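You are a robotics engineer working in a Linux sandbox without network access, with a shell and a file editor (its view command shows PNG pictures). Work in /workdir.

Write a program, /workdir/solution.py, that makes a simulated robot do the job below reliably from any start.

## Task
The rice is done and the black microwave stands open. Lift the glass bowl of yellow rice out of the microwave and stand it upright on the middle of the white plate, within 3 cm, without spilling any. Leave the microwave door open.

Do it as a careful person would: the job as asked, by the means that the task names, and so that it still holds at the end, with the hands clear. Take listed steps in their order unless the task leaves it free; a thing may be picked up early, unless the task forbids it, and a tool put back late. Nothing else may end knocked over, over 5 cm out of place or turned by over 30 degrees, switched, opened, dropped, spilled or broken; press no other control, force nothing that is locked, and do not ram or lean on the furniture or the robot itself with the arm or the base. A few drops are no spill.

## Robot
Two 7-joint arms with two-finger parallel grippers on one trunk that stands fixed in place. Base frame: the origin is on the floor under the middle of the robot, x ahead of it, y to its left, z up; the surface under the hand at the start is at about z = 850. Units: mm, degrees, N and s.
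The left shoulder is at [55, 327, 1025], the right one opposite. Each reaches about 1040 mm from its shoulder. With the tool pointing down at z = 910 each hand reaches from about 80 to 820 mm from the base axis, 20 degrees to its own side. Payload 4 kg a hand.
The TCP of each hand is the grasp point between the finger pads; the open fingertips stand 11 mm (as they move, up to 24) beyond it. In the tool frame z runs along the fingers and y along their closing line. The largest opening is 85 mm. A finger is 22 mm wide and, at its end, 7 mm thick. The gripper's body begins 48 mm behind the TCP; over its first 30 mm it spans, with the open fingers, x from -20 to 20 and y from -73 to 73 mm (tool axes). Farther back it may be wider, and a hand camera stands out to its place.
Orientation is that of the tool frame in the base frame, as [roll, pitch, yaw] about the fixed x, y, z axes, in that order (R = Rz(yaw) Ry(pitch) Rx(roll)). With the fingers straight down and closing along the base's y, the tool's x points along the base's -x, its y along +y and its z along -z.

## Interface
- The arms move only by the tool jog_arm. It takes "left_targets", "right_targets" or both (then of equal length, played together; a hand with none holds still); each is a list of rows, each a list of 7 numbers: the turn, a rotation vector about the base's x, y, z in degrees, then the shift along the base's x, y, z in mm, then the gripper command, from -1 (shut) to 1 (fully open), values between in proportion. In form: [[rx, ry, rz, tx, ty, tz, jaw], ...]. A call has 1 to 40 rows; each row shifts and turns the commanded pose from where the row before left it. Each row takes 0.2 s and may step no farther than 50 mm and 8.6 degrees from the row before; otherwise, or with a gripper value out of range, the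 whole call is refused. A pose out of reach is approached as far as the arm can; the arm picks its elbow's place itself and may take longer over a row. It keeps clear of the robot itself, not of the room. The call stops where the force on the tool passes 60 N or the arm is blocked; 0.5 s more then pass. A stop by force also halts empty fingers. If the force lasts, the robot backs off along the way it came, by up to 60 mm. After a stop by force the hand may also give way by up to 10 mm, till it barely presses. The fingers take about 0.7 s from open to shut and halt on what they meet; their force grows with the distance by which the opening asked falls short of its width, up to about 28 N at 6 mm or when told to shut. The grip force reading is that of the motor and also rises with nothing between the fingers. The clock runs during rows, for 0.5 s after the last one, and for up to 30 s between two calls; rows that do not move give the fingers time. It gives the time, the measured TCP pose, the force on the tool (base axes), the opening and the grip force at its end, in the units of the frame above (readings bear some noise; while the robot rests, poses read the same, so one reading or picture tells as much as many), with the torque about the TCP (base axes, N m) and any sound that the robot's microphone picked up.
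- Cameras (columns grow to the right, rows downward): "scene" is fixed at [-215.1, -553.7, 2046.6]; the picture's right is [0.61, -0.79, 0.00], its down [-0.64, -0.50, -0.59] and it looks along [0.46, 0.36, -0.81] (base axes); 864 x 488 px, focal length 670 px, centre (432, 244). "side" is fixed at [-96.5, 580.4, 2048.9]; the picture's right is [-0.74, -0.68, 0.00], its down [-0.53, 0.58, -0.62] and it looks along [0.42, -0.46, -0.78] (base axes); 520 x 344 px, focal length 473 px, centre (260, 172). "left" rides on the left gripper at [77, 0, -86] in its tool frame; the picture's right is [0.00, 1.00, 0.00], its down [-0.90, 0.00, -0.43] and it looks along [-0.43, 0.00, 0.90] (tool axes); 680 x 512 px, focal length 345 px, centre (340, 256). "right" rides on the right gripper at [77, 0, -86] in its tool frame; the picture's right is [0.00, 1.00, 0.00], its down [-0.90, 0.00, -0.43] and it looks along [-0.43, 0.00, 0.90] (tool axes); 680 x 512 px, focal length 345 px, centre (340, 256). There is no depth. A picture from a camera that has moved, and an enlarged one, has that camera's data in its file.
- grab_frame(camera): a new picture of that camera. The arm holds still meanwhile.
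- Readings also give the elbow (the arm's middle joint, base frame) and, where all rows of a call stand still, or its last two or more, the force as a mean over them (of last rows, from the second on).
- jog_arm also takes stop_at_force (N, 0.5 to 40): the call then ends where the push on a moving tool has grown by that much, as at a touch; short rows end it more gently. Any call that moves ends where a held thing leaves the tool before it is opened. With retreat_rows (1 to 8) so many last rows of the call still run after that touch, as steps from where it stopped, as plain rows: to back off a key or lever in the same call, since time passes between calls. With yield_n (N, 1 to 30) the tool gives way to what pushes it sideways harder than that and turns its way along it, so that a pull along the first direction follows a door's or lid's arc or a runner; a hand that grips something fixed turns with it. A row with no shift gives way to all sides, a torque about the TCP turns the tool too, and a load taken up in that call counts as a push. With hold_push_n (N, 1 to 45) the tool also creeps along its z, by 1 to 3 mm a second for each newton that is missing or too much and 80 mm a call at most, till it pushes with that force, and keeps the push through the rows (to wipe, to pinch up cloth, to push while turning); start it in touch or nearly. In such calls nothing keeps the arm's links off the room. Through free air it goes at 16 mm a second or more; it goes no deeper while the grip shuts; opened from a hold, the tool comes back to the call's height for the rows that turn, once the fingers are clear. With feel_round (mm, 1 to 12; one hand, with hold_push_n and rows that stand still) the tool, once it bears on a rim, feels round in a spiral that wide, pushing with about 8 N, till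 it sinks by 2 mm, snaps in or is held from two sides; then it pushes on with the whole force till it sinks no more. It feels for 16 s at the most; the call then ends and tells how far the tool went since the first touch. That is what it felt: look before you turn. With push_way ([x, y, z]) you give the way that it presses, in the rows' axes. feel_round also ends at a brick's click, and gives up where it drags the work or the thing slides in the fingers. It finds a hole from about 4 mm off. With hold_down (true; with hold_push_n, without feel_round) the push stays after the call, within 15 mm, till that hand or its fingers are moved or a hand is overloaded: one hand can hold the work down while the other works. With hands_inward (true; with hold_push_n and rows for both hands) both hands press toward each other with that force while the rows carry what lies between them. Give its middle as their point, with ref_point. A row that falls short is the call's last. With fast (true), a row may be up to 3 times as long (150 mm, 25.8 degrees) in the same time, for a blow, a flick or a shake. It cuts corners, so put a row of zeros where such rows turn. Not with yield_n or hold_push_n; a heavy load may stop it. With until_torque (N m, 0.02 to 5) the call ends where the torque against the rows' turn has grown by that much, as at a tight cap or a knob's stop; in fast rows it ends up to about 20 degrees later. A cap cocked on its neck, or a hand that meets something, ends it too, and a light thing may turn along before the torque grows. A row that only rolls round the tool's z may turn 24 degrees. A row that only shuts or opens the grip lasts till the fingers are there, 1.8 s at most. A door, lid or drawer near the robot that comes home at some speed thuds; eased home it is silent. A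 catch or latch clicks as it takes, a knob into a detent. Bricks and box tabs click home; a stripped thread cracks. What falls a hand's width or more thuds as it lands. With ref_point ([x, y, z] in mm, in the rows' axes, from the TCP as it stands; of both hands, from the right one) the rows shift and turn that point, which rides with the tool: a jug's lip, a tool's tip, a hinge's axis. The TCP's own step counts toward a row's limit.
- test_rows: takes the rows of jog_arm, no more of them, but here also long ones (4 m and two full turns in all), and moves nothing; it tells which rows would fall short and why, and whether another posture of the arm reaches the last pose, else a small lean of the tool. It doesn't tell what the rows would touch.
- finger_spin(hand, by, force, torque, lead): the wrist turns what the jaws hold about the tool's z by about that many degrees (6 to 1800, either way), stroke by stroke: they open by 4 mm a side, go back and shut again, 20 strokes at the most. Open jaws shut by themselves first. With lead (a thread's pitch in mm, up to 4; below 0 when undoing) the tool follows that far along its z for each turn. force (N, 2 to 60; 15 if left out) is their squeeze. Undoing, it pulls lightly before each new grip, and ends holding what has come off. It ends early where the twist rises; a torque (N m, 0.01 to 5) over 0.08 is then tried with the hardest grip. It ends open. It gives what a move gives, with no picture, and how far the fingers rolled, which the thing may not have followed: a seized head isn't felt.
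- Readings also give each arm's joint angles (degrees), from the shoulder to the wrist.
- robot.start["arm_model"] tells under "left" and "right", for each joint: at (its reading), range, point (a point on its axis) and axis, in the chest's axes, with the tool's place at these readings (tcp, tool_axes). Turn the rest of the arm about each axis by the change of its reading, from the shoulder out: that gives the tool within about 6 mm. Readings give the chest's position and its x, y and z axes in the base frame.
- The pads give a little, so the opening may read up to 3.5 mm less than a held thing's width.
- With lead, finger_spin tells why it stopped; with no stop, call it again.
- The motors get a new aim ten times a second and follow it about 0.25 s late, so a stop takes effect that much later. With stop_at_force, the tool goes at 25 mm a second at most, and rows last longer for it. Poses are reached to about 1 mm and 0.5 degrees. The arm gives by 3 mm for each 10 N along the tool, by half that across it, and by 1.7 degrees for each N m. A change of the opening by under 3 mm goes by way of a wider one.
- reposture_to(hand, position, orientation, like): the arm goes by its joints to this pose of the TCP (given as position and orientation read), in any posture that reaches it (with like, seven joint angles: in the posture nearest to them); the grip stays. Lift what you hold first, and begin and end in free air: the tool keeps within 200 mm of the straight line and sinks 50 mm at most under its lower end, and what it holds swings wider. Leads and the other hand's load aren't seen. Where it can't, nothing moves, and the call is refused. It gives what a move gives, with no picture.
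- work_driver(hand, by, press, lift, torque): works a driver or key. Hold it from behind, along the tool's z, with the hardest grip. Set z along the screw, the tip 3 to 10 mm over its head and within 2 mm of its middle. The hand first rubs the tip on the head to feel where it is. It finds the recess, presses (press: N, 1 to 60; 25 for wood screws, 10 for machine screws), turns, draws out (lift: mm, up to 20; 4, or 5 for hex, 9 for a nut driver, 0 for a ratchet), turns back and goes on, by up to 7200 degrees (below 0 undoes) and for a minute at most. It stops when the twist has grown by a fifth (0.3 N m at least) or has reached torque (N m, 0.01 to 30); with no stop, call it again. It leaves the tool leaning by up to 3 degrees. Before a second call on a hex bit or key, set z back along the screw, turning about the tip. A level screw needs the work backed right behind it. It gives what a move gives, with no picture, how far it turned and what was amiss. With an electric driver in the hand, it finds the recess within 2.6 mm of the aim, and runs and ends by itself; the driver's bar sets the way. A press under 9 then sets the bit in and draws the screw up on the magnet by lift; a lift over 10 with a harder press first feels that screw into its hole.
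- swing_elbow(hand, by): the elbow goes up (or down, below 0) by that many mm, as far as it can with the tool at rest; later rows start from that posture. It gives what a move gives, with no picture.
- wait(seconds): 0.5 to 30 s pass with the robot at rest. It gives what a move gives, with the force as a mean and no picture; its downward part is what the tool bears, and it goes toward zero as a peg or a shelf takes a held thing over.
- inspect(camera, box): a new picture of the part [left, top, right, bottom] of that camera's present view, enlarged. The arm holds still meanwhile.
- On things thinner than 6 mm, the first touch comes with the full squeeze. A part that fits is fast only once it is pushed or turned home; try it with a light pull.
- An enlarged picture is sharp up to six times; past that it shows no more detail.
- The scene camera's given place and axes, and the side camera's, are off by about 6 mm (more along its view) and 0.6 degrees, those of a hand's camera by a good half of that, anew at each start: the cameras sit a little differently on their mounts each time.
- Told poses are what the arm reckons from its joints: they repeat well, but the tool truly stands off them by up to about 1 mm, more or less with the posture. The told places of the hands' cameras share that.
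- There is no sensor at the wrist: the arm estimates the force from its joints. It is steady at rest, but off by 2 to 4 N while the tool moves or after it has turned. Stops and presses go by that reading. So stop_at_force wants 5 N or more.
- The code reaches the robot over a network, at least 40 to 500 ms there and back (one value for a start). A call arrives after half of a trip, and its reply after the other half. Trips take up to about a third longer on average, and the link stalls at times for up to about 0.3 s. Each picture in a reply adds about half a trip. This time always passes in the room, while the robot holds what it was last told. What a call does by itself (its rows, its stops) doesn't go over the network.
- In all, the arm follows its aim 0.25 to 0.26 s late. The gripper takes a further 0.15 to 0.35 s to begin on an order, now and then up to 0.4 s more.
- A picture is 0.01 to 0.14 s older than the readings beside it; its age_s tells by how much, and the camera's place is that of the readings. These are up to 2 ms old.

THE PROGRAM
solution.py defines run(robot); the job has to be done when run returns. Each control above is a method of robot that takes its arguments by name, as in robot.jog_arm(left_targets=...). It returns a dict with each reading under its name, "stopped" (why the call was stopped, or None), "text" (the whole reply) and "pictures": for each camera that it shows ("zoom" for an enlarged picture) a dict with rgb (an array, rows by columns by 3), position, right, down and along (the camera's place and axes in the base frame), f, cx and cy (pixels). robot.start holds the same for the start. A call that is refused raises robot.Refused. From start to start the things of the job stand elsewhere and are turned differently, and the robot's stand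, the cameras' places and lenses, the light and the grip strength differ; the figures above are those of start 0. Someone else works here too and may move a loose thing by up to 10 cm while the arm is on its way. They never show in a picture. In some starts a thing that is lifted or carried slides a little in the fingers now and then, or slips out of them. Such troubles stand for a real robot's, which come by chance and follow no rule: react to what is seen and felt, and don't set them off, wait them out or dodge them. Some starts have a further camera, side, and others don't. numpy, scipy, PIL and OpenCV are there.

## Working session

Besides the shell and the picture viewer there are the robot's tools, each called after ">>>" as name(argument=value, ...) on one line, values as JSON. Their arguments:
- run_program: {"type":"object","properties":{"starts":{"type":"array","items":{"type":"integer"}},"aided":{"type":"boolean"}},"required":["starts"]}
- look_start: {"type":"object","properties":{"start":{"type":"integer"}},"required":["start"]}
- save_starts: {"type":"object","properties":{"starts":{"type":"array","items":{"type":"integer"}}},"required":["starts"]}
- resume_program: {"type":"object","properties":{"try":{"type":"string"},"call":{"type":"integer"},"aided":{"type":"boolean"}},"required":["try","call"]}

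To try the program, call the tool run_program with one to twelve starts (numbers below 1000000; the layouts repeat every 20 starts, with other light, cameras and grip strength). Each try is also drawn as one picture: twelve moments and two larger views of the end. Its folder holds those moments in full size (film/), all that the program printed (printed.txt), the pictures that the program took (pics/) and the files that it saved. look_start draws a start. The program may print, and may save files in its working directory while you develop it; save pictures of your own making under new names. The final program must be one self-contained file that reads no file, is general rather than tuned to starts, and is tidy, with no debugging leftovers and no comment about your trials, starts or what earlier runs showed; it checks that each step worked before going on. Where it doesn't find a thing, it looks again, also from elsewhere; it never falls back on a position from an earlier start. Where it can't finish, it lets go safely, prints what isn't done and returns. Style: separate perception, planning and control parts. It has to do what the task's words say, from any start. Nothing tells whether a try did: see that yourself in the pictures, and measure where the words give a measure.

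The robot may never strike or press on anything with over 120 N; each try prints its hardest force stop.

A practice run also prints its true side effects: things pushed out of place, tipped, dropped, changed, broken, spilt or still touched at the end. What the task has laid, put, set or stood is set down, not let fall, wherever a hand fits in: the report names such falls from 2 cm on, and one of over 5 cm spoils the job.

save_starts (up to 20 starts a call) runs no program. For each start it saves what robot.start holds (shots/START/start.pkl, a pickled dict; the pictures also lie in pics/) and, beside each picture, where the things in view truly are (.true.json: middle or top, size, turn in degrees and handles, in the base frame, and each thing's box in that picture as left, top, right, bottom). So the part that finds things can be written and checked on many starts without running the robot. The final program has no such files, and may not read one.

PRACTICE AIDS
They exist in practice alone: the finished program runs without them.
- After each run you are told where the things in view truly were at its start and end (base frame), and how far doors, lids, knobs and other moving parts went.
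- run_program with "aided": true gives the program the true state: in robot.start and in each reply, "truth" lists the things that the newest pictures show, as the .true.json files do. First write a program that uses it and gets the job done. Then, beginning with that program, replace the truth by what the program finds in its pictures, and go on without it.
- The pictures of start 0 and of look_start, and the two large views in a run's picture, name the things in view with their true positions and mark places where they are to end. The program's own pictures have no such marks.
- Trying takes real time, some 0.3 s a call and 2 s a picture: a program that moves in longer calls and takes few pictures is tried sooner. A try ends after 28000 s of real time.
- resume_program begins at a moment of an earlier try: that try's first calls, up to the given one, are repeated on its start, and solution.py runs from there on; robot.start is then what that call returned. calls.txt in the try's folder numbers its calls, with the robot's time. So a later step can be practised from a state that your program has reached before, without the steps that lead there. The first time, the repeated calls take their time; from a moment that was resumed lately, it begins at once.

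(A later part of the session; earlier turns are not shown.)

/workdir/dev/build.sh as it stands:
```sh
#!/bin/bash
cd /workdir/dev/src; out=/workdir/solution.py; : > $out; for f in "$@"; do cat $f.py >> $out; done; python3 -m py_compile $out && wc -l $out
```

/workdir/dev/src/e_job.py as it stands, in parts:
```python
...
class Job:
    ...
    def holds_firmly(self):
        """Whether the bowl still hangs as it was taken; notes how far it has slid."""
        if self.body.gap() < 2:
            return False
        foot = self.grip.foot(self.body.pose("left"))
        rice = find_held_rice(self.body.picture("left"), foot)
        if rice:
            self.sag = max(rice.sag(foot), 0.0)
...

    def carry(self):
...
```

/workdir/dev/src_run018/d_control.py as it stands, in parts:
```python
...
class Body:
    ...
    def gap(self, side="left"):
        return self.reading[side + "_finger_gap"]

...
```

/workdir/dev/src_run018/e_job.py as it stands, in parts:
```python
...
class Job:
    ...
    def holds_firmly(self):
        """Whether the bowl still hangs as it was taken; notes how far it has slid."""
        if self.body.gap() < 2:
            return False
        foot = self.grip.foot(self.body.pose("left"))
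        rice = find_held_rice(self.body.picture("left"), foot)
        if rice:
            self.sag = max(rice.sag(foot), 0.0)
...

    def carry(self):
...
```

```bash
cd /workdir; python3 - <<'E'
p='dev/src/e_job.py'; s=open(p).read()
a='''        gap_kept = self.body.gap() > self.firm_gap - self.grip.depth / 15
        return gap_kept and self.sag < self.grip.depth - 14
'''
b='''        reserve = max(self.grip.depth, 18)      # the deeper the grip, the more it can afford to lose
        return self.body.gap() > self.firm_gap - reserve / 15 and self.sag < reserve - 14
'''
assert a in s; open(p,'w').write(s.replace(a,b))
E
dev/build.sh a_head b_see c_plan c_plan2 d_control e_job x_move x_log
```

```text
1273 /workdir/solution.py
```

>>> run_program(starts=[0,10,15], aided=true)

```text
start 0: the program ran to its end; ended at 236 s after 156 calls; force stops 0; side effects: none; picture: runs/022_start0/film.png
truly, at the start (base frame, mm): glass rice bowl middle [689.0, 293.0, 937.0], turned -90.0 degrees; side plate top [322.0, -385.0, 856.0], turned 87.0 degrees; mug middle [501.0, -487.0, 899.0], turned -90.0 degrees; microwave door middle [313.0, 518.0, 997.0], turned to 95.0 degrees (shut 0.0, open 100.0); counter mat middle [676.0, -344.0, 851.0], its own corners [[475.0, -43.0, 851.0], [477.0, -639.0, 851.0], [879.0, -642.0, 851.0], [877.0, -46.0, 851.0]], 100% lying open; side plate middle [322.0, -385.0, 860.0], turned 87.0 degrees; microwave low power button middle [495.0, 59.0, 1043.0], slid to -0.0 (shut 0.0, open 1.0); glass turntable middle [689.0, 293.0, 910.0], turned -90.0 degrees; turntable carrier middle [689.0, 293.0, 899.0], turned to -0.0 degrees (shut 0.0, open 90.0); microwave medium power button middle [495.0, 31.0, 1043.0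], slid to -0.0 (shut 0.0, open 1.0); microwave high power button middle [495.0, 3.0, 1043.0], slid to -0.0 (shut 0.0, open 1.0); microwave middle [681.0, 244.0, 990.0], turned -90.0 degrees
truly, at the end (base frame, mm): glass rice bowl middle [324.0, -387.0, 884.0], turned -74.0 degrees; side plate top [322.0, -385.0, 856.0], turned 87.0 degrees; side plate middle [322.0, -385.0, 860.0], turned 87.0 degrees; mug middle [501.0, -487.0, 899.0], turned -90.0 degrees; microwave high power button middle [495.0, 4.0, 1043.0], slid to -0.0 (shut 0.0, open 1.0); microwave 10 s button middle [495.0, 11.0, 994.0], slid to -0.0 (shut 0.0, open 1.0); microwave start button middle [495.0, 11.0, 961.0], slid to -0.0 (shut 0.0, open 1.0); microwave medium power button middle [495.0, 32.0, 1043.0], slid to -0.0 (shut 0.0, open 1.0); microwave 1 min button middle [495.0, 53.0, 994.0], slid to -0.0 (shut 0.0, open 1.0); microwave stop button middle [495.0, 53.0, 961.0], slid to -0.0 (shut 0.0, open 1.0); microwave low power button middle [495.0, 60.0, 1043.0], slid to -0.0 (shut 0.0, open 1.0); counter mat middle [676.0, -344.0, 851.0], its own corners [[475.0, -43.0, 851.0], [477.0, -639.0, 851.0], [879.0, -642.0, 851.0], [877.0, -46.0, 851.0]], 100% lying open
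truly, parts that move: microwave door turns from 0 (shut) to 100 (open) degrees: 95 at the start, 95 to 95 on the way, 95 at the end; microwave low power button slides from 0 (shut) to 1 (open) mm: -0 at the start, -0 to -0 on the way, -0 at the end; turntable carrier turns from 0 (shut) to 90 (open) degrees: -0 at the start, -0.2 to 3.6 on the way, 3.2 at the end; microwave medium power button slides from 0 (shut) to 1 (open) mm: -0 at the start, -0 to -0 on the way, -0 at the end; microwave high power button slides from 0 (shut) to 1 (open) mm: -0 at the start, -0 to -0 on the way, -0 at the end; microwave 1 min button slides from 0 (shut) to 1 (open) mm: -0 at the start, -0 to -0 on the way, -0 at the end; microwave stop button slides from 0 (shut) to 1 (open) mm: -0 at the start, -0 to -0 on the way, -0 at the end; microwave 10 s button slides from 0 (shut) to 1 (open) mm: -0 at the start, -0 to -0 on the way, -0 at the end
bowl to [ 70. -17.] plate fake [-69.  56.] reveal 3
fake used [ 69. -56.]
Done: the bowl stands on the plate, 5 mm from its middle.

start 10: the program ran to its end; ended at 229 s after 133 calls; force stops 0; side effects: none; picture: runs/022_start10/film.png
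truly, at the start (base frame, mm): glass rice bowl middle [789.0, 293.0, 937.0], turned -90.0 degrees; side plate top [543.0, -299.0, 857.0], turned -79.0 degrees; microwave door middle [413.0, 518.0, 997.0], turned to 95.0 degrees (shut 0.0, open 100.0); microwave high power button middle [595.0, 3.0, 1043.0], slid to -0.0 (shut 0.0, open 1.0); microwave medium power button middle [595.0, 31.0, 1043.0], slid to -0.0 (shut 0.0, open 1.0); microwave 10 s button middle [595.0, 10.0, 994.0], slid to -0.0 (shut 0.0, open 1.0); microwave start button middle [595.0, 10.0, 961.0], slid to -0.0 (shut 0.0, open 1.0); microwave 1 min button middle [595.0, 52.0, 994.0], slid to -0.0 (shut 0.0, open 1.0); microwave stop button middle [595.0, 52.0, 961.0], slid to -0.0 (shut 0.0, open 1.0); side plate middle [543.0, -299.0, 861.0], turned -79.0 degrees
truly, at the end (base frame, mm): glass rice bowl middle [543.0, -300.0, 885.0], turned -111.0 degrees; side plate top [543.0, -300.0, 857.0], turned -79.0 degrees; side plate middle [543.0, -300.0, 861.0], turned -79.0 degrees; mug middle [600.0, -488.0, 899.0], turned -90.0 degrees; microwave high power button middle [595.0, 3.0, 1043.0], slid to -0.0 (shut 0.0, open 1.0); microwave 10 s button middle [595.0, 10.0, 994.0], slid to -0.0 (shut 0.0, open 1.0); microwave start button middle [595.0, 10.0, 961.0], slid to -0.0 (shut 0.0, open 1.0); microwave medium power button middle [595.0, 31.0, 1043.0], slid to -0.0 (shut 0.0, open 1.0); microwave 1 min button middle [595.0, 52.0, 994.0], slid to -0.0 (shut 0.0, open 1.0); microwave stop button middle [595.0, 52.0, 961.0], slid to -0.0 (shut 0.0, open 1.0); microwave low power button middle [595.0, 59.0, 1043.0], slid to -0.0 (shut 0.0, open 1.0); counter mat middle [775.0, -345.0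, 851.0], its own corners [[575.0, -44.0, 851.0], [577.0, -639.0, 851.0], [979.0, -642.0, 851.0], [977.0, -46.0, 851.0]], 100% lying open
truly, parts that move: microwave door turns from 0 (shut) to 100 (open) degrees: 95 at the start, 95 to 95 on the way, 95 at the end; microwave high power button slides from 0 (shut) to 1 (open) mm: -0 at the start, -0 to -0 on the way, -0 at the end; microwave medium power button slides from 0 (shut) to 1 (open) mm: -0 at the start, -0 to -0 on the way, -0 at the end; microwave 10 s button slides from 0 (shut) to 1 (open) mm: -0 at the start, -0 to -0 on the way, -0 at the end; microwave start button slides from 0 (shut) to 1 (open) mm: -0 at the start, -0 to -0 on the way, -0 at the end; microwave 1 min button slides from 0 (shut) to 1 (open) mm: -0 at the start, -0 to -0 on the way, -0 at the end; microwave stop button slides from 0 (shut) to 1 (open) mm: -0 at the start, -0 to -0 on the way, -0 at the end; microwave low power button slides from 0 (shut) to 1 (open) mm: -0 at the start, -0 to -0 on the way, -0 at the end
bowl to [70.  5.] plate fake [-19. -80.] reveal 3
fake used [-19. -80.]
Done: the bowl stands on the plate, 1 mm from its middle.

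start 15: the program ran to its end; ended at 289 s after 144 calls; force stops 0; side effects: none; picture: runs/022_start15/film.png
truly, at the start (base frame, mm): glass rice bowl middle [789.0, 193.0, 937.0], turned -90.0 degrees; side plate top [561.0, -372.0, 857.0], turned -92.0 degrees; microwave low power button middle [595.0, -41.0, 1043.0], slid to -0.0 (shut 0.0, open 1.0); microwave medium power button middle [595.0, -69.0, 1043.0], slid to -0.0 (shut 0.0, open 1.0); microwave high power button middle [595.0, -97.0, 1043.0], slid to -0.0 (shut 0.0, open 1.0); microwave 1 min button middle [595.0, -48.0, 994.0], slid to -0.0 (shut 0.0, open 1.0); microwave 10 s button middle [595.0, -90.0, 994.0], slid to -0.0 (shut 0.0, open 1.0); microwave stop button middle [595.0, -48.0, 961.0], slid to -0.0 (shut 0.0, open 1.0); microwave door middle [413.0, 418.0, 997.0], turned to 95.0 degrees (shut 0.0, open 100.0); microwave start button middle [595.0, -90.0, 961.0], slid to -0.0 (shut 0.0, open 1.0)
truly, at the end (base frame, mm): glass rice bowl middle [562.0, -372.0, 885.0], turned -42.0 degrees; side plate top [561.0, -372.0, 857.0], turned -92.0 degrees; side plate middle [561.0, -372.0, 861.0], turned -92.0 degrees; microwave high power button middle [595.0, -97.0, 1043.0], slid to -0.0 (shut 0.0, open 1.0); microwave 10 s button middle [595.0, -90.0, 994.0], slid to -0.0 (shut 0.0, open 1.0); microwave start button middle [595.0, -90.0, 961.0], slid to -0.0 (shut 0.0, open 1.0); mug middle [599.0, -588.0, 899.0], turned -90.0 degrees; microwave medium power button middle [595.0, -69.0, 1043.0], slid to -0.0 (shut 0.0, open 1.0); microwave 1 min button middle [595.0, -48.0, 994.0], slid to -0.0 (shut 0.0, open 1.0); microwave stop button middle [595.0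, -48.0, 961.0], slid to -0.0 (shut 0.0, open 1.0); microwave low power button middle [595.0, -41.0, 1043.0], slid to -0.0 (shut 0.0, open 1.0); counter mat middle [775.0, -445.0, 851.0], its own corners [[575.0, -144.0, 851.0], [577.0, -739.0, 851.0], [979.0, -742.0, 851.0], [977.0, -146.0, 851.0]], 100% lying open
truly, parts that move: microwave low power button slides from 0 (shut) to 1 (open) mm: -0 at the start, -0 to -0 on the way, -0 at the end; microwave medium power button slides from 0 (shut) to 1 (open) mm: -0 at the start, -0 to -0 on the way, -0 at the end; microwave high power button slides from 0 (shut) to 1 (open) mm: -0 at the start, -0 to -0 on the way, -0 at the end; microwave 1 min button slides from 0 (shut) to 1 (open) mm: -0 at the start, -0 to -0 on the way, -0 at the end; microwave 10 s button slides from 0 (shut) to 1 (open) mm: -0 at the start, -0 to -0 on the way, -0 at the end; microwave stop button slides from 0 (shut) to 1 (open) mm: -0 at the start, -0 to -0 on the way, -0 at the end; microwave door turns from 0 (shut) to 100 (open) degrees: 95 at the start, 95 to 95 on the way, 95 at the end; microwave start button slides from 0 (shut) to 1 (open) mm: -0 at the start, -0 to -0 on the way, -0 at the end
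bowl to [70. 16.] plate fake [ 48. -53.] reveal 2
fake used [ 48. -53.]
Done: the bowl stands on the plate, 1 mm from its middle.
```

```bash
cd /workdir; cp dev/final_018.py solution.py; for d in runs/022_start*; do echo == $d; grep -e "pick_up" -e "firmly -> False" -e "move ->" $d/log.txt | grep -v "force': 6" | sed 's/, 908.0\]/]/g; s/pick_up -> True foot/PICK/g' | cut -c1-100 | tr '\n' ';' | cut -c1-1000; echo; done
```

```text
== runs/022_start0
56.9 #8 PICK [688.2, 292.4] h25 dip26 side1 sw15 gap 6.5;87.1 #14 PICK [721.4, 283.6] h20 dip23 side1 sw15 gap 6.5;117.4 #20 PICK [743.9, 275.1] h15 dip20 side1 sw30 gap 5.0;149.8 #26 PICK [762.0, 276.5] h15 dip20 side1 sw30 gap 5.8;153.5 #28 holds_firmly -> False sag 6.4 gap 3.6/5.8;178.4 #32 PICK [624.1, 277.1] h30 dip36 side1 sw15 gap 7.6;214.7 #43 PICK [385.1, -19.6, 850.0] h-10 dip45 side1 sw0 gap 7.2;

== runs/022_start10
70.1 #8 PICK [790.2, 291.7] h20 dip26 side1 sw15 gap 6.8;99.9 #14 PICK [822.1, 298.0] h25 dip23 side1 sw0 gap 6.8;131.5 #20 PICK [847.9, 300.6] h10 dip20 side1 sw30 gap 6.5;164.2 #26 PICK [865.9, 297.7] h10 dip20 side1 sw30 gap 6.5;196.5 #32 PICK [715.7, 276.8] h35 dip41 side1 sw0 gap 7.5;

== runs/022_start15
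66.2 #8 PICK [787.4, 190.7] h20 dip26 side1 sw0 gap 6.8;102.5 #14 PICK [822.4, 205.0] h25 dip23 side1 sw0 gap 6.5;139.7 #20 PICK [846.2, 209.7] h5 dip20 side1 sw30 gap 6.5;180.4 #26 PICK [862.8, 207.4] h5 dip20 side1 sw30 gap 6.8;185.3 #28 holds_firmly -> False sag 3.4 gap 3.6/6.8;215.8 #32 PICK [733.7, 181.1] h30 dip36 side1 sw0 gap 7.9;224.6 #35 holds_firmly -> False sag 3.0 gap 6.1/7.9;255.0 #39 PICK [490.6, -4.7, 850.0] h-20 dip45 side1 sw0 gap 7.6;
```

```bash
cd /workdir; dev/build.sh a_head b_see c_plan c_plan2 d_control e_job; awk 'length>104{print FNR": "length}' solution.py; grep -n -i -E "truth|pickle|open\(|start [0-9]|debug|todo" solution.py; cp solution.py dev/final_023.py; rm -rf dev/src_run023; cp -r dev/src dev/src_run023
```

```text
1198 /workdir/solution.py
```

>>> run_program(starts=[60,61,62,63,64,65,66,67,68,69])

```text
start 60: the program ran to its end; ended at 121 s after 80 calls; force stops 0; side effects: none; picture: runs/023_start60/film.png
truly, at the start (base frame, mm): glass rice bowl middle [689.0, 293.0, 937.0], turned -90.0 degrees; side plate top [322.0, -385.0, 856.0], turned 87.0 degrees; mug middle [501.0, -487.0, 899.0], turned -90.0 degrees; microwave door middle [313.0, 518.0, 997.0], turned to 95.0 degrees (shut 0.0, open 100.0); counter mat middle [676.0, -344.0, 851.0], its own corners [[475.0, -43.0, 851.0], [477.0, -639.0, 851.0], [879.0, -642.0, 851.0], [877.0, -46.0, 851.0]], 100% lying open; side plate middle [322.0, -385.0, 860.0], turned 87.0 degrees; glass turntable middle [689.0, 293.0, 910.0], turned -90.0 degrees; microwave middle [681.0, 244.0, 990.0], turned -90.0 degrees
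truly, at the end (base frame, mm): glass rice bowl middle [321.0, -387.0, 884.0], turned -145.0 degrees; side plate top [322.0, -385.0, 856.0], turned 87.0 degrees; side plate middle [322.0, -385.0, 860.0], turned 87.0 degrees; mug middle [501.0, -487.0, 899.0], turned -90.0 degrees; microwave high power button middle [495.0, 4.0, 1043.0], slid to -0.0 (shut 0.0, open 1.0); microwave 10 s button middle [495.0, 11.0, 994.0], slid to -0.0 (shut 0.0, open 1.0); microwave start button middle [495.0, 11.0, 961.0], slid to -0.0 (shut 0.0, open 1.0); microwave medium power button middle [495.0, 32.0, 1043.0], slid to -0.0 (shut 0.0, open 1.0); microwave 1 min button middle [495.0, 53.0, 994.0], slid to -0.0 (shut 0.0, open 1.0); microwave stop button middle [495.0, 53.0, 961.0], slid to -0.0 (shut 0.0, open 1.0); microwave low power button middle [495.0, 60.0, 1043.0], slid to -0.0 (shut 0.0, open 1.0); counter mat middle [676.0, -344.0, 851.0], its own corners [[475.0, -43.0, 851.0], [477.0, -639.0, 851.0], [879.0, -642.0, 851.0], [877.0, -46.0, 851.0]], 100% lying open
truly, parts that move: microwave door turns from 0 (shut) to 100 (open) degrees: 95 at the start, 95 to 95 on the way, 95 at the end; microwave low power button slides from 0 (shut) to 1 (open) mm: -0 at the start, -0 to -0 on the way, -0 at the end; microwave medium power button slides from 0 (shut) to 1 (open) mm: -0 at the start, -0 to -0 on the way, -0 at the end; microwave 1 min button slides from 0 (shut) to 1 (open) mm: -0 at the start, -0 to -0 on the way, -0 at the end; microwave stop button slides from 0 (shut) to 1 (open) mm: -0 at the start, -0 to -0 on the way, -0 at the end; microwave 10 s button slides from 0 (shut) to 1 (open) mm: -0 at the start, -0 to -0 on the way, -0 at the end; microwave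 start button slides from 0 (shut) to 1 (open) mm: -0 at the start, -0 to -0 on the way, -0 at the end; turntable carrier turns from 0 (shut) to 90 (open) degrees: -0 at the start, -1.1 to 0.2 on the way, -1.1 at the end
Done: the bowl stands on the plate, 4 mm from its middle.

start 61: the program ran to its end; ended at 112 s after 81 calls; force stops 0; side effects: none; picture: runs/023_start61/film.png
truly, at the start (base frame, mm): glass rice bowl middle [689.0, 293.0, 937.0], turned -90.0 degrees; side plate top [297.0, -319.0, 856.0], turned -89.0 degrees; mug middle [501.0, -487.0, 899.0], turned -90.0 degrees; microwave door middle [313.0, 518.0, 997.0], turned to 95.0 degrees (shut 0.0, open 100.0); counter mat middle [676.0, -344.0, 851.0], its own corners [[475.0, -43.0, 851.0], [477.0, -639.0, 851.0], [879.0, -642.0, 851.0], [877.0, -46.0, 851.0]], 100% lying open; side plate middle [297.0, -319.0, 860.0], turned -89.0 degrees; microwave low power button middle [495.0, 59.0, 1043.0], slid to -0.0 (shut 0.0, open 1.0); microwave 1 min button middle [495.0, 52.0, 994.0], slid to -0.0 (shut 0.0, open 1.0); microwave stop button middle [495.0, 52.0, 961.0], slid to -0.0 (shut 0.0, open 1.0); glass turntable middle [689.0, 293.0, 910.0], turned -90.0 degrees; turntable carrier middle [689.0, 293.0, 899.0], turned to -0.0 degrees (shut 0.0, open 90.0); microwave medium power button middle [495.0, 31.0, 1043.0], slid to -0.0 (shut 0.0, open 1.0); microwave high power button middle [495.0, 3.0, 1043.0], slid to -0.0 (shut 0.0, open 1.0); microwave 10 s button middle [495.0, 10.0, 994.0], slid to -0.0 (shut 0.0, open 1.0); microwave start button middle [495.0, 10.0, 961.0], slid to -0.0 (shut 0.0, open 1.0); microwave middle [681.0, 244.0, 990.0], turned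 -90.0 degrees
truly, at the end (base frame, mm): glass rice bowl middle [296.0, -321.0, 884.0], turned -151.0 degrees; side plate top [297.0, -319.0, 856.0], turned -89.0 degrees; side plate middle [297.0, -319.0, 860.0], turned -89.0 degrees; mug middle [501.0, -487.0, 899.0], turned -90.0 degrees; microwave high power button middle [495.0, 4.0, 1043.0], slid to -0.0 (shut 0.0, open 1.0); microwave 10 s button middle [495.0, 11.0, 994.0], slid to -0.0 (shut 0.0, open 1.0); microwave start button middle [495.0, 11.0, 961.0], slid to -0.0 (shut 0.0, open 1.0); microwave medium power button middle [495.0, 32.0, 1043.0], slid to -0.0 (shut 0.0, open 1.0); microwave 1 min button middle [495.0, 53.0, 994.0], slid to -0.0 (shut 0.0, open 1.0); microwave stop button middle [495.0, 53.0, 961.0], slid to -0.0 (shut 0.0, open 1.0); microwave low power button middle [495.0, 60.0, 1043.0], slid to -0.0 (shut 0.0, open 1.0)
truly, parts that move: microwave door turns from 0 (shut) to 100 (open) degrees: 95 at the start, 95 to 95 on the way, 95 at the end; microwave low power button slides from 0 (shut) to 1 (open) mm: -0 at the start, -0 to -0 on the way, -0 at the end; microwave 1 min button slides from 0 (shut) to 1 (open) mm: -0 at the start, -0 to -0 on the way, -0 at the end; microwave stop button slides from 0 (shut) to 1 (open) mm: -0 at the start, -0 to -0 on the way, -0 at the end; turntable carrier turns from 0 (shut) to 90 (open) degrees: -0 at the start, -0.9 to 0.1 on the way, -0.9 at the end; microwave medium power button slides from 0 (shut) to 1 (open) mm: -0 at the start, -0 to -0 on the way, -0 at the end; microwave high power button slides from 0 (shut) to 1 (open) mm: -0 at the start, -0 to -0 on the way, -0 at the end; microwave 10 s button slides from 0 (shut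) to 1 (open) mm: -0 at the start, -0 to -0 on the way, -0 at the end
Done: the bowl stands on the plate, 2 mm from its middle.

start 62: the program ran to its end; ended at 121 s after 79 calls; force stops 0; side effects: none; picture: runs/023_start62/film.png
truly, at the start (base frame, mm): glass rice bowl middle [739.0, 243.0, 937.0], turned -90.0 degrees; side plate top [370.0, -350.0, 856.0], turned 92.0 degrees; side plate middle [370.0, -350.0, 860.0], turned 92.0 degrees; microwave door middle [363.0, 468.0, 997.0], turned to 95.0 degrees (shut 0.0, open 100.0); mug middle [551.0, -537.0, 899.0], turned -90.0 degrees; glass turntable middle [739.0, 243.0, 910.0], turned -90.0 degrees; counter mat middle [726.0, -394.0, 851.0], its own corners [[525.0, -93.0, 851.0], [527.0, -689.0, 851.0], [929.0, -692.0, 851.0], [927.0, -96.0, 851.0]], 100% lying open; turntable carrier middle [739.0, 243.0, 899.0], turned to -0.0 degrees (shut 0.0, open 90.0); microwave high power button middle [545.0, -47.0, 1043.0], slid to -0.0 (shut 0.0, open 1.0); microwave 10 s button middle [545.0, -40.0, 994.0], slid to -0.0 (shut 0.0, open 1.0); microwave start button middle [545.0, -40.0, 961.0], slid to -0.0 (shut 0.0, open 1.0); microwave middle [731.0, 194.0, 990.0], turned -90.0 degrees; microwave medium power button middle [545.0, -19.0, 1043.0], slid to -0.0 (shut 0.0, open 1.0); microwave low power button middle [545.0, 9.0, 1043.0], slid to -0.0 (shut 0.0, open 1.0); microwave 1 min button middle [545.0, 2.0, 994.0], slid to -0.0 (shut 0.0, open 1.0); microwave stop button middle [545.0, 2.0, 961.0], slid to -0.0 (shut 0.0, open 1.0)
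truly, at the end (base frame, mm): glass rice bowl middle [369.0, -352.0, 884.0], turned -140.0 degrees; side plate top [370.0, -350.0, 856.0], turned 91.0 degrees; side plate middle [370.0, -350.0, 860.0], turned 91.0 degrees; mug middle [551.0, -537.0, 899.0], turned -90.0 degrees; microwave high power button middle [545.0, -46.0, 1043.0], slid to -0.0 (shut 0.0, open 1.0); microwave 10 s button middle [545.0, -39.0, 994.0], slid to -0.0 (shut 0.0, open 1.0); microwave start button middle [545.0, -39.0, 961.0], slid to -0.0 (shut 0.0, open 1.0); microwave medium power button middle [545.0, -18.0, 1043.0], slid to -0.0 (shut 0.0, open 1.0); microwave 1 min button middle [545.0, 3.0, 994.0], slid to -0.0 (shut 0.0, open 1.0); microwave stop button middle [545.0, 3.0, 961.0], slid to -0.0 (shut 0.0, open 1.0); microwave low power button middle [545.0, 10.0, 1043.0], slid to -0.0 (shut 0.0, open 1.0); counter mat middle [726.0, -394.0, 851.0], its own corners [[525.0, -93.0, 851.0], [527.0, -689.0, 851.0], [929.0, -692.0, 851.0], [927.0, -96.0, 851.0]], 100% lying open
truly, parts that move: microwave door turns from 0 (shut) to 100 (open) degrees: 95 at the start, 95 to 95 on the way, 95 at the end; turntable carrier turns from 0 (shut) to 90 (open) degrees: -0 at the start, -0.5 to 0.2 on the way, -0.5 at the end; microwave high power button slides from 0 (shut) to 1 (open) mm: -0 at the start, -0 to -0 on the way, -0 at the end; microwave 10 s button slides from 0 (shut) to 1 (open) mm: -0 at the start, -0 to -0 on the way, -0 at the end; microwave start button slides from 0 (shut) to 1 (open) mm: -0 at the start, -0 to -0 on the way, -0 at the end; microwave medium power button slides from 0 (shut) to 1 (open) mm: -0 at the start, -0 to -0 on the way, -0 at the end;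 microwave low power button slides from 0 (shut) to 1 (open) mm: -0 at the start, -0 to -0 on the way, -0 at the end; microwave 1 min button slides from 0 (shut) to 1 (open) mm: -0 at the start, -0 to -0 on the way, -0 at the end
Done: the bowl stands on the plate, 1 mm from its middle.

start 63: the program ran to its end; ended at 145 s after 79 calls; force stops 0; side effects: none; picture: runs/023_start63/film.png
truly, at the start (base frame, mm): glass rice bowl middle [889.0, 193.0, 937.0], turned -90.0 degrees; side plate top [522.0, -315.0, 856.0], turned 24.0 degrees; microwave high power button middle [695.0, -97.0, 1043.0], slid to -0.0 (shut 0.0, open 1.0); side plate middle [522.0, -315.0, 860.0], turned 24.0 degrees; microwave medium power button middle [695.0, -69.0, 1043.0], slid to -0.0 (shut 0.0, open 1.0); microwave 10 s button middle [695.0, -90.0, 994.0], slid to -0.0 (shut 0.0, open 1.0); microwave low power button middle [695.0, -41.0, 1043.0], slid to -0.0 (shut 0.0, open 1.0); microwave door middle [513.0, 418.0, 997.0], turned to 95.0 degrees (shut 0.0, open 100.0); microwave start button middle [695.0, -90.0, 961.0], slid to -0.0 (shut 0.0, open 1.0); microwave 1 min button middle [695.0, -48.0, 994.0], slid to -0.0 (shut 0.0, open 1.0); microwave stop button middle [695.0, -48.0, 961.0], slid to -0.0 (shut 0.0, open 1.0)
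truly, at the end (base frame, mm): glass rice bowl middle [526.0, -317.0, 884.0], turned -135.0 degrees; side plate top [522.0, -315.0, 856.0], turned 24.0 degrees; side plate middle [522.0, -315.0, 860.0], turned 24.0 degrees; microwave 10 s button middle [695.0, -90.0, 994.0], slid to -0.0 (shut 0.0, open 1.0); microwave high power button middle [695.0, -97.0, 1043.0], slid to -0.0 (shut 0.0, open 1.0); microwave start button middle [695.0, -90.0, 961.0], slid to -0.0 (shut 0.0, open 1.0); microwave medium power button middle [695.0, -69.0, 1043.0], slid to -0.0 (shut 0.0, open 1.0); microwave 1 min button middle [695.0, -48.0, 994.0], slid to -0.0 (shut 0.0, open 1.0); microwave stop button middle [695.0, -48.0, 961.0], slid to -0.0 (shut 0.0, open 1.0); microwave low power button middle [695.0, -41.0, 1043.0], slid to -0.0 (shut 0.0, open 1.0); mug middle [701.0, -587.0, 899.0], turned -90.0 degrees; torn sachet corner middle [438.0, -135.0, 639.0], turned -86.0 degrees
truly, parts that move: microwave high power button slides from 0 (shut) to 1 (open) mm: -0 at the start, -0 to -0 on the way, -0 at the end; microwave medium power button slides from 0 (shut) to 1 (open) mm: -0 at the start, -0 to -0 on the way, -0 at the end; microwave 10 s button slides from 0 (shut) to 1 (open) mm: -0 at the start, -0 to -0 on the way, -0 at the end; microwave low power button slides from 0 (shut) to 1 (open) mm: -0 at the start, -0 to -0 on the way, -0 at the end; microwave door turns from 0 (shut) to 100 (open) degrees: 95 at the start, 95 to 95 on the way, 95 at the end; microwave start button slides from 0 (shut) to 1 (open) mm: -0 at the start, -0 to -0 on the way, -0 at the end; microwave 1 min button slides from 0 (shut) to 1 (open) mm: -0 at the start, -0 to -0 on the way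, -0 at the end; microwave stop button slides from 0 (shut) to 1 (open) mm: -0 at the start, -0 to -0 on the way, -0 at the end
Done: the bowl stands on the plate, 3 mm from its middle.

start 64: the program ran to its end; ended at 11 s after 6 calls; force stops 1, the hardest at 63 N; side effects: none; picture: runs/023_start64/film.png
truly, at the start (base frame, mm): side plate top [375.0, -341.0, 856.0], turned 2.0 degrees; microwave door middle [363.0, 568.0, 997.0], turned to 95.0 degrees (shut 0.0, open 100.0); side plate middle [375.0, -341.0, 860.0], turned 2.0 degrees; microwave high power button middle [545.0, 53.0, 1043.0], slid to -0.0 (shut 0.0, open 1.0); microwave 10 s button middle [545.0, 60.0, 994.0], slid to -0.0 (shut 0.0, open 1.0); microwave medium power button middle [545.0, 81.0, 1043.0], slid to -0.0 (shut 0.0, open 1.0); microwave start button middle [545.0, 60.0, 961.0], slid to -0.0 (shut 0.0, open 1.0); microwave low power button middle [545.0, 109.0, 1043.0], slid to -0.0 (shut 0.0, open 1.0); microwave stop button middle [545.0, 102.0, 961.0], slid to -0.0 (shut 0.0, open 1.0); mug middle [551.0, -437.0, 899.0], turned -90.0 degrees
truly, at the end (base frame, mm): side plate top [375.0, -341.0, 856.0], turned 2.0 degrees; microwave door middle [363.0, 568.0, 997.0], turned to 95.0 degrees (shut 0.0, open 100.0); microwave high power button middle [545.0, 53.0, 1043.0], slid to -0.0 (shut 0.0, open 1.0)
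truly, parts that move: microwave door turns from 0 (shut) to 100 (open) degrees: 95 at the start, 95 to 95 on the way, 95 at the end; microwave high power button slides from 0 (shut) to 1 (open) mm: -0 at the start, -0 to -0 on the way, -0 at the end; microwave 10 s button slides from 0 (shut) to 1 (open) mm: -0 at the start, -0 to -0 on the way, -0 at the end; microwave medium power button slides from 0 (shut) to 1 (open) mm: -0 at the start, -0 to -0 on the way, -0 at the end; microwave start button slides from 0 (shut) to 1 (open) mm: -0 at the start, -0 to -0 on the way, -0 at the end; microwave low power button slides from 0 (shut) to 1 (open) mm: -0 at the start, -0 to -0 on the way, -0 at the end; microwave stop button slides from 0 (shut) to 1 (open) mm: -0 at the start, -0 to -0 on the way, -0 at the end
Not done: the bowl does not stand on the middle of the plate (the right arm did not reach its first view).

start 65: the program ran to its end; ended at 111 s after 70 calls; force stops 0; side effects: none; picture: runs/023_start65/film.png
truly, at the start (base frame, mm): glass rice bowl middle [889.0, 193.0, 937.0], turned -90.0 degrees; side plate top [507.0, -201.0, 856.0], turned 178.0 degrees; microwave door middle [513.0, 418.0, 997.0], turned to 95.0 degrees (shut 0.0, open 100.0); microwave low power button middle [695.0, -41.0, 1043.0], slid to -0.0 (shut 0.0, open 1.0); side plate middle [507.0, -201.0, 860.0], turned 178.0 degrees; microwave medium power button middle [695.0, -69.0, 1043.0], slid to -0.0 (shut 0.0, open 1.0); microwave high power button middle [695.0, -97.0, 1043.0], slid to -0.0 (shut 0.0, open 1.0); microwave 1 min button middle [695.0, -48.0, 994.0], slid to -0.0 (shut 0.0, open 1.0); microwave stop button middle [695.0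, -48.0, 961.0], slid to -0.0 (shut 0.0, open 1.0); microwave 10 s button middle [695.0, -90.0, 994.0], slid to -0.0 (shut 0.0, open 1.0); microwave start button middle [695.0, -90.0, 961.0], slid to -0.0 (shut 0.0, open 1.0)
truly, at the end (base frame, mm): glass rice bowl middle [506.0, -203.0, 884.0], turned -137.0 degrees; side plate top [507.0, -201.0, 856.0], turned 178.0 degrees; side plate middle [507.0, -201.0, 860.0], turned 178.0 degrees; microwave high power button middle [695.0, -97.0, 1043.0], slid to -0.0 (shut 0.0, open 1.0); microwave 10 s button middle [695.0, -90.0, 994.0], slid to -0.0 (shut 0.0, open 1.0); microwave start button middle [695.0, -90.0, 961.0], slid to -0.0 (shut 0.0, open 1.0); microwave medium power button middle [695.0, -69.0, 1043.0], slid to -0.0 (shut 0.0, open 1.0); microwave 1 min button middle [695.0, -48.0, 994.0], slid to -0.0 (shut 0.0, open 1.0); microwave stop button middle [695.0, -48.0, 961.0], slid to -0.0 (shut 0.0, open 1.0); microwave low power button middle [695.0, -41.0, 1043.0], slid to -0.0 (shut 0.0, open 1.0); mug middle [701.0, -587.0, 899.0], turned -90.0 degrees
truly, parts that move: microwave door turns from 0 (shut) to 100 (open) degrees: 95 at the start, 95 to 95 on the way, 95 at the end; microwave low power button slides from 0 (shut) to 1 (open) mm: -0 at the start, -0 to -0 on the way, -0 at the end; microwave medium power button slides from 0 (shut) to 1 (open) mm: -0 at the start, -0 to -0 on the way, -0 at the end; microwave high power button slides from 0 (shut) to 1 (open) mm: -0 at the start, -0 to -0 on the way, -0 at the end; microwave 1 min button slides from 0 (shut) to 1 (open) mm: -0 at the start, -0 to -0 on the way, -0 at the end; microwave stop button slides from 0 (shut) to 1 (open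) mm: -0 at the start, -0 to -0 on the way, -0 at the end; microwave 10 s button slides from 0 (shut) to 1 (open) mm: -0 at the start, -0 to -0 on the way, -0 at the end; microwave start button slides from 0 (shut) to 1 (open) mm: -0 at the start, -0 to -0 on the way, -0 at the end
Done: the bowl stands on the plate, 2 mm from its middle.

start 66: the program ran to its end; ended at 134 s after 71 calls; force stops 0; side effects: none; picture: runs/023_start66/film.png
truly, at the start (base frame, mm): glass rice bowl middle [789.0, 193.0, 937.0], turned -90.0 degrees; side plate top [426.0, -241.0, 856.0], turned 159.0 degrees; microwave high power button middle [595.0, -97.0, 1043.0], slid to -0.0 (shut 0.0, open 1.0); microwave medium power button middle [595.0, -69.0, 1043.0], slid to -0.0 (shut 0.0, open 1.0); microwave low power button middle [595.0, -41.0, 1043.0], slid to -0.0 (shut 0.0, open 1.0); side plate middle [426.0, -241.0, 860.0], turned 159.0 degrees; microwave 10 s button middle [595.0, -90.0, 994.0], slid to -0.0 (shut 0.0, open 1.0); microwave 1 min button middle [595.0, -48.0, 994.0], slid to -0.0 (shut 0.0, open 1.0); microwave start button middle [595.0, -90.0, 961.0], slid to -0.0 (shut 0.0, open 1.0); microwave stop button middle [595.0, -48.0, 961.0], slid to -0.0 (shut 0.0, open 1.0); microwave door middle [413.0, 418.0, 997.0], turned to 95.0 degrees (shut 0.0, open 100.0)
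truly, at the end (base frame, mm): glass rice bowl middle [426.0, -243.0, 884.0], turned -142.0 degrees; side plate top [426.0, -241.0, 856.0], turned 159.0 degrees; side plate middle [426.0, -241.0, 860.0], turned 159.0 degrees; microwave 10 s button middle [595.0, -90.0, 994.0], slid to -0.0 (shut 0.0, open 1.0); microwave start button middle [595.0, -90.0, 961.0], slid to -0.0 (shut 0.0, open 1.0); microwave high power button middle [595.0, -97.0, 1043.0], slid to -0.0 (shut 0.0, open 1.0); microwave medium power button middle [595.0, -69.0, 1043.0], slid to -0.0 (shut 0.0, open 1.0); microwave 1 min button middle [595.0, -48.0, 994.0], slid to -0.0 (shut 0.0, open 1.0); microwave stop button middle [595.0, -48.0, 961.0], slid to -0.0 (shut 0.0, open 1.0); microwave low power button middle [595.0, -41.0, 1043.0], slid to -0.0 (shut 0.0, open 1.0); mug middle [601.0, -587.0, 899.0], turned -90.0 degrees
truly, parts that move: microwave high power button slides from 0 (shut) to 1 (open) mm: -0 at the start, -0 to -0 on the way, -0 at the end; microwave medium power button slides from 0 (shut) to 1 (open) mm: -0 at the start, -0 to -0 on the way, -0 at the end; microwave low power button slides from 0 (shut) to 1 (open) mm: -0 at the start, -0 to -0 on the way, -0 at the end; microwave 10 s button slides from 0 (shut) to 1 (open) mm: -0 at the start, -0 to -0 on the way, -0 at the end; microwave 1 min button slides from 0 (shut) to 1 (open) mm: -0 at the start, -0 to -0 on the way, -0 at the end; microwave start button slides from 0 (shut) to 1 (open) mm: -0 at the start, -0 to -0 on the way, -0 at the end; microwave stop button slides from 0 (shut) to 1 (open) mm: -0 at the start, -0 to -0 on the way, -0 at the end; microwave door turns from 0 (shut) to 100 (open) degrees: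 95 at the start, 95 to 95 on the way, 95 at the end
Done: the bowl stands on the plate, 1 mm from its middle.

start 67: the program ran to its end; ended at 123 s after 78 calls; force stops 0; side effects: none; picture: runs/023_start67/film.png
truly, at the start (base frame, mm): glass rice bowl middle [689.0, 243.0, 937.0], turned -90.0 degrees; side plate top [467.0, -177.0, 857.0], turned 179.0 degrees; microwave door middle [313.0, 468.0, 997.0], turned to 95.0 degrees (shut 0.0, open 100.0); side plate middle [467.0, -177.0, 861.0], turned 179.0 degrees; mug middle [500.0, -537.0, 899.0], turned -90.0 degrees; counter mat middle [676.0, -395.0, 851.0], its own corners [[475.0, -94.0, 851.0], [477.0, -689.0, 851.0], [879.0, -692.0, 851.0], [877.0, -96.0, 851.0]], 100% lying open; microwave high power button middle [495.0, -47.0, 1043.0], slid to -0.0 (shut 0.0, open 1.0); microwave 10 s button middle [495.0, -40.0, 994.0], slid to -0.0 (shut 0.0, open 1.0); microwave start button middle [495.0, -40.0, 961.0], slid to -0.0 (shut 0.0, open 1.0); microwave medium power button middle [495.0, -19.0, 1043.0], slid to -0.0 (shut 0.0, open 1.0); glass turntable middle [689.0, 243.0, 910.0], turned -90.0 degrees; microwave 1 min button middle [495.0, 2.0, 994.0], slid to -0.0 (shut 0.0, open 1.0); microwave stop button middle [495.0, 2.0, 961.0], slid to -0.0 (shut 0.0, open 1.0); turntable carrier middle [689.0, 243.0, 899.0], turned to -0.0 degrees (shut 0.0, open 90.0); microwave low power button middle [495.0, 9.0, 1043.0], slid to -0.0 (shut 0.0, open 1.0); microwave middle [681.0, 194.0, 990.0], turned -90.0 degrees
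truly, at the end (base frame, mm): glass rice bowl middle [466.0, -178.0, 885.0], turned -122.0 degrees; side plate top [467.0, -177.0, 857.0], turned 179.0 degrees; microwave 10 s button middle [495.0, -39.0, 994.0], slid to -0.0 (shut 0.0, open 1.0); microwave start button middle [495.0, -39.0, 961.0], slid to -0.0 (shut 0.0, open 1.0); microwave high power button middle [495.0, -46.0, 1043.0], slid to -0.0 (shut 0.0, open 1.0); microwave medium power button middle [495.0, -18.0, 1043.0], slid to -0.0 (shut 0.0, open 1.0); microwave 1 min button middle [495.0, 3.0, 994.0], slid to -0.0 (shut 0.0, open 1.0); microwave stop button middle [495.0, 3.0, 961.0], slid to -0.0 (shut 0.0, open 1.0); microwave low power button middle [495.0, 10.0, 1043.0], slid to -0.0 (shut 0.0, open 1.0); side plate middle [467.0, -177.0, 861.0], turned 179.0 degrees; mug middle [500.0, -537.0, 899.0], turned -90.0 degrees; counter mat middle [676.0, -395.0, 851.0], its own corners [[475.0, -94.0, 851.0], [477.0, -689.0, 851.0], [879.0, -692.0, 851.0], [877.0, -96.0, 851.0]], 100% lying open; torn sachet corner middle [238.0, -85.0, 639.0], turned -86.0 degrees; microwave middle [681.0, 195.0, 990.0], turned -90.0 degrees
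truly, parts that move: microwave door turns from 0 (shut) to 100 (open) degrees: 95 at the start, 95 to 95 on the way, 95 at the end; microwave high power button slides from 0 (shut) to 1 (open) mm: -0 at the start, -0 to -0 on the way, -0 at the end; microwave 10 s button slides from 0 (shut) to 1 (open) mm: -0 at the start, -0 to -0 on the way, -0 at the end; microwave start button slides from 0 (shut) to 1 (open) mm: -0 at the start, -0 to -0 on the way, -0 at the end; microwave medium power button slides from 0 (shut) to 1 (open) mm: -0 at the start, -0 to -0 on the way, -0 at the end; microwave 1 min button slides from 0 (shut) to 1 (open) mm: -0 at the start, -0 to -0 on the way, -0 at the end; microwave stop button slides from 0 (shut) to 1 (open) mm: -0 at the start, -0 to -0 on the way, -0 at the end; turntable carrier turns from 0 (shut) to 90 (open) degrees: -0 at the start, -0.2 to 0.6 on the way, -0.2 at the end
Done: the bowl stands on the plate, 2 mm from its middle.

start 68: the program ran to its end; ended at 124 s after 78 calls; force stops 0; side effects: none; picture: runs/023_start68/film.png
truly, at the start (base frame, mm): glass rice bowl middle [739.0, 243.0, 937.0], turned -90.0 degrees; side plate top [386.0, -331.0, 856.0], turned -15.0 degrees; microwave door middle [363.0, 468.0, 997.0], turned to 95.0 degrees (shut 0.0, open 100.0); microwave high power button middle [545.0, -47.0, 1043.0], slid to -0.0 (shut 0.0, open 1.0); microwave medium power button middle [545.0, -19.0, 1043.0], slid to -0.0 (shut 0.0, open 1.0); glass turntable middle [739.0, 243.0, 910.0], turned -90.0 degrees; turntable carrier middle [739.0, 243.0, 899.0], turned to -0.0 degrees (shut 0.0, open 90.0); microwave 10 s button middle [545.0, -40.0, 994.0],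 slid to -0.0 (shut 0.0, open 1.0); microwave low power button middle [545.0, 9.0, 1043.0], slid to -0.0 (shut 0.0, open 1.0); microwave start button middle [545.0, -40.0, 961.0], slid to -0.0 (shut 0.0, open 1.0); microwave 1 min button middle [545.0, 2.0, 994.0], slid to -0.0 (shut 0.0, open 1.0); microwave stop button middle [545.0, 2.0, 961.0], slid to -0.0 (shut 0.0, open 1.0); side plate middle [386.0, -331.0, 860.0], turned -15.0 degrees; microwave middle [731.0, 194.0, 990.0], turned -90.0 degrees
truly, at the end (base frame, mm): glass rice bowl middle [385.0, -332.0, 884.0], turned -143.0 degrees; side plate top [386.0, -331.0, 856.0], turned -15.0 degrees; side plate middle [386.0, -331.0, 860.0], turned -15.0 degrees; microwave high power button middle [545.0, -46.0, 1043.0], slid to -0.0 (shut 0.0, open 1.0); microwave 10 s button middle [545.0, -39.0, 994.0], slid to -0.0 (shut 0.0, open 1.0); microwave start button middle [545.0, -39.0, 961.0], slid to -0.0 (shut 0.0, open 1.0); mug middle [551.0, -537.0, 899.0], turned -90.0 degrees; microwave medium power button middle [545.0, -18.0, 1043.0], slid to -0.0 (shut 0.0, open 1.0); microwave 1 min button middle [545.0, 3.0, 994.0], slid to -0.0 (shut 0.0, open 1.0); microwave stop button middle [545.0, 3.0, 961.0], slid to -0.0 (shut 0.0, open 1.0); microwave low power button middle [545.0, 10.0, 1043.0], slid to -0.0 (shut 0.0, open 1.0); torn sachet corner middle [288.0, -85.0, 639.0], turned -86.0 degrees; counter mat middle [726.0, -394.0, 851.0], its own corners [[525.0, -93.0, 851.0], [527.0, -689.0, 851.0], [929.0, -692.0, 851.0], [927.0, -96.0, 851.0]], 100% lying open
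truly, parts that move: microwave door turns from 0 (shut) to 100 (open) degrees: 95 at the start, 95 to 95 on the way, 95 at the end; microwave high power button slides from 0 (shut) to 1 (open) mm: -0 at the start, -0 to -0 on the way, -0 at the end; microwave medium power button slides from 0 (shut) to 1 (open) mm: -0 at the start, -0 to -0 on the way, -0 at the end; turntable carrier turns from 0 (shut) to 90 (open) degrees: -0 at the start, -1 to 0.3 on the way, -0.6 at the end; microwave 10 s button slides from 0 (shut) to 1 (open) mm: -0 at the start, -0 to -0 on the way, -0 at the end; microwave low power button slides from 0 (shut) to 1 (open) mm: -0 at the start, -0 to -0 on the way, -0 at the end; microwave start button slides from 0 (shut) to 1 (open) mm: -0 at the start, -0 to -0 on the way, -0 at the end; microwave 1 min button slides from 0 (shut) to 1 (open) mm: -0 at the start, -0 to -0 on the way, -0 at the end
Done: the bowl stands on the plate, 2 mm from its middle.

start 69: the program ran to its end; ended at 126 s after 71 calls; force stops 0; side effects: none; picture: runs/023_start69/film.png
truly, at the start (base frame, mm): glass rice bowl middle [889.0, 193.0, 937.0], turned -90.0 degrees; side plate top [575.0, -307.0, 856.0], turned 121.0 degrees; microwave door middle [513.0, 418.0, 997.0], turned to 95.0 degrees (shut 0.0, open 100.0); microwave low power button middle [695.0, -41.0, 1043.0], slid to -0.0 (shut 0.0, open 1.0); microwave medium power button middle [695.0, -69.0, 1043.0], slid to -0.0 (shut 0.0, open 1.0); microwave 1 min button middle [695.0, -48.0, 994.0], slid to -0.0 (shut 0.0, open 1.0); microwave stop button middle [695.0, -48.0, 961.0], slid to -0.0 (shut 0.0, open 1.0); microwave high power button middle [695.0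, -97.0, 1043.0], slid to -0.0 (shut 0.0, open 1.0); microwave 10 s button middle [695.0, -90.0, 994.0], slid to -0.0 (shut 0.0, open 1.0); microwave start button middle [695.0, -90.0, 961.0], slid to -0.0 (shut 0.0, open 1.0); side plate middle [575.0, -307.0, 860.0], turned 121.0 degrees
truly, at the end (base frame, mm): glass rice bowl middle [574.0, -309.0, 884.0], turned -137.0 degrees; side plate top [575.0, -307.0, 856.0], turned 121.0 degrees; side plate middle [575.0, -307.0, 860.0], turned 121.0 degrees; microwave 10 s button middle [695.0, -90.0, 994.0], slid to -0.0 (shut 0.0, open 1.0); microwave high power button middle [695.0, -97.0, 1043.0], slid to -0.0 (shut 0.0, open 1.0); microwave start button middle [695.0, -90.0, 961.0], slid to -0.0 (shut 0.0, open 1.0); microwave medium power button middle [695.0, -69.0, 1043.0], slid to -0.0 (shut 0.0, open 1.0); microwave 1 min button middle [695.0, -48.0, 994.0], slid to -0.0 (shut 0.0, open 1.0); microwave stop button middle [695.0, -48.0, 961.0], slid to -0.0 (shut 0.0, open 1.0); microwave low power button middle [695.0, -41.0, 1043.0], slid to -0.0 (shut 0.0, open 1.0); mug middle [701.0, -587.0, 899.0], turned -90.0 degrees; counter mat middle [875.0, -445.0, 851.0], its own corners [[675.0, -144.0, 851.0], [677.0, -739.0, 851.0], [1079.0, -742.0, 851.0], [1077.0, -146.0, 851.0]], 100% lying open
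truly, parts that move: microwave door turns from 0 (shut) to 100 (open) degrees: 95 at the start, 95 to 95 on the way, 95 at the end; microwave low power button slides from 0 (shut) to 1 (open) mm: -0 at the start, -0 to -0 on the way, -0 at the end; microwave medium power button slides from 0 (shut) to 1 (open) mm: -0 at the start, -0 to -0 on the way, -0 at the end; microwave 1 min button slides from 0 (shut) to 1 (open) mm: -0 at the start, -0 to -0 on the way, -0 at the end; microwave stop button slides from 0 (shut) to 1 (open) mm: -0 at the start, -0 to -0 on the way, -0 at the end; microwave high power button slides from 0 (shut) to 1 (open) mm: -0 at the start, -0 to -0 on the way, -0 at the end; microwave 10 s button slides from 0 (shut) to 1 (open) mm: -0 at the start, -0 to -0 on the way, -0 at the end; microwave start button slides from 0 (shut) to 1 (open) mm: -0 at the start, -0 to -0 on the way, -0 at the end
Done: the bowl stands on the plate, 1 mm from its middle.
```

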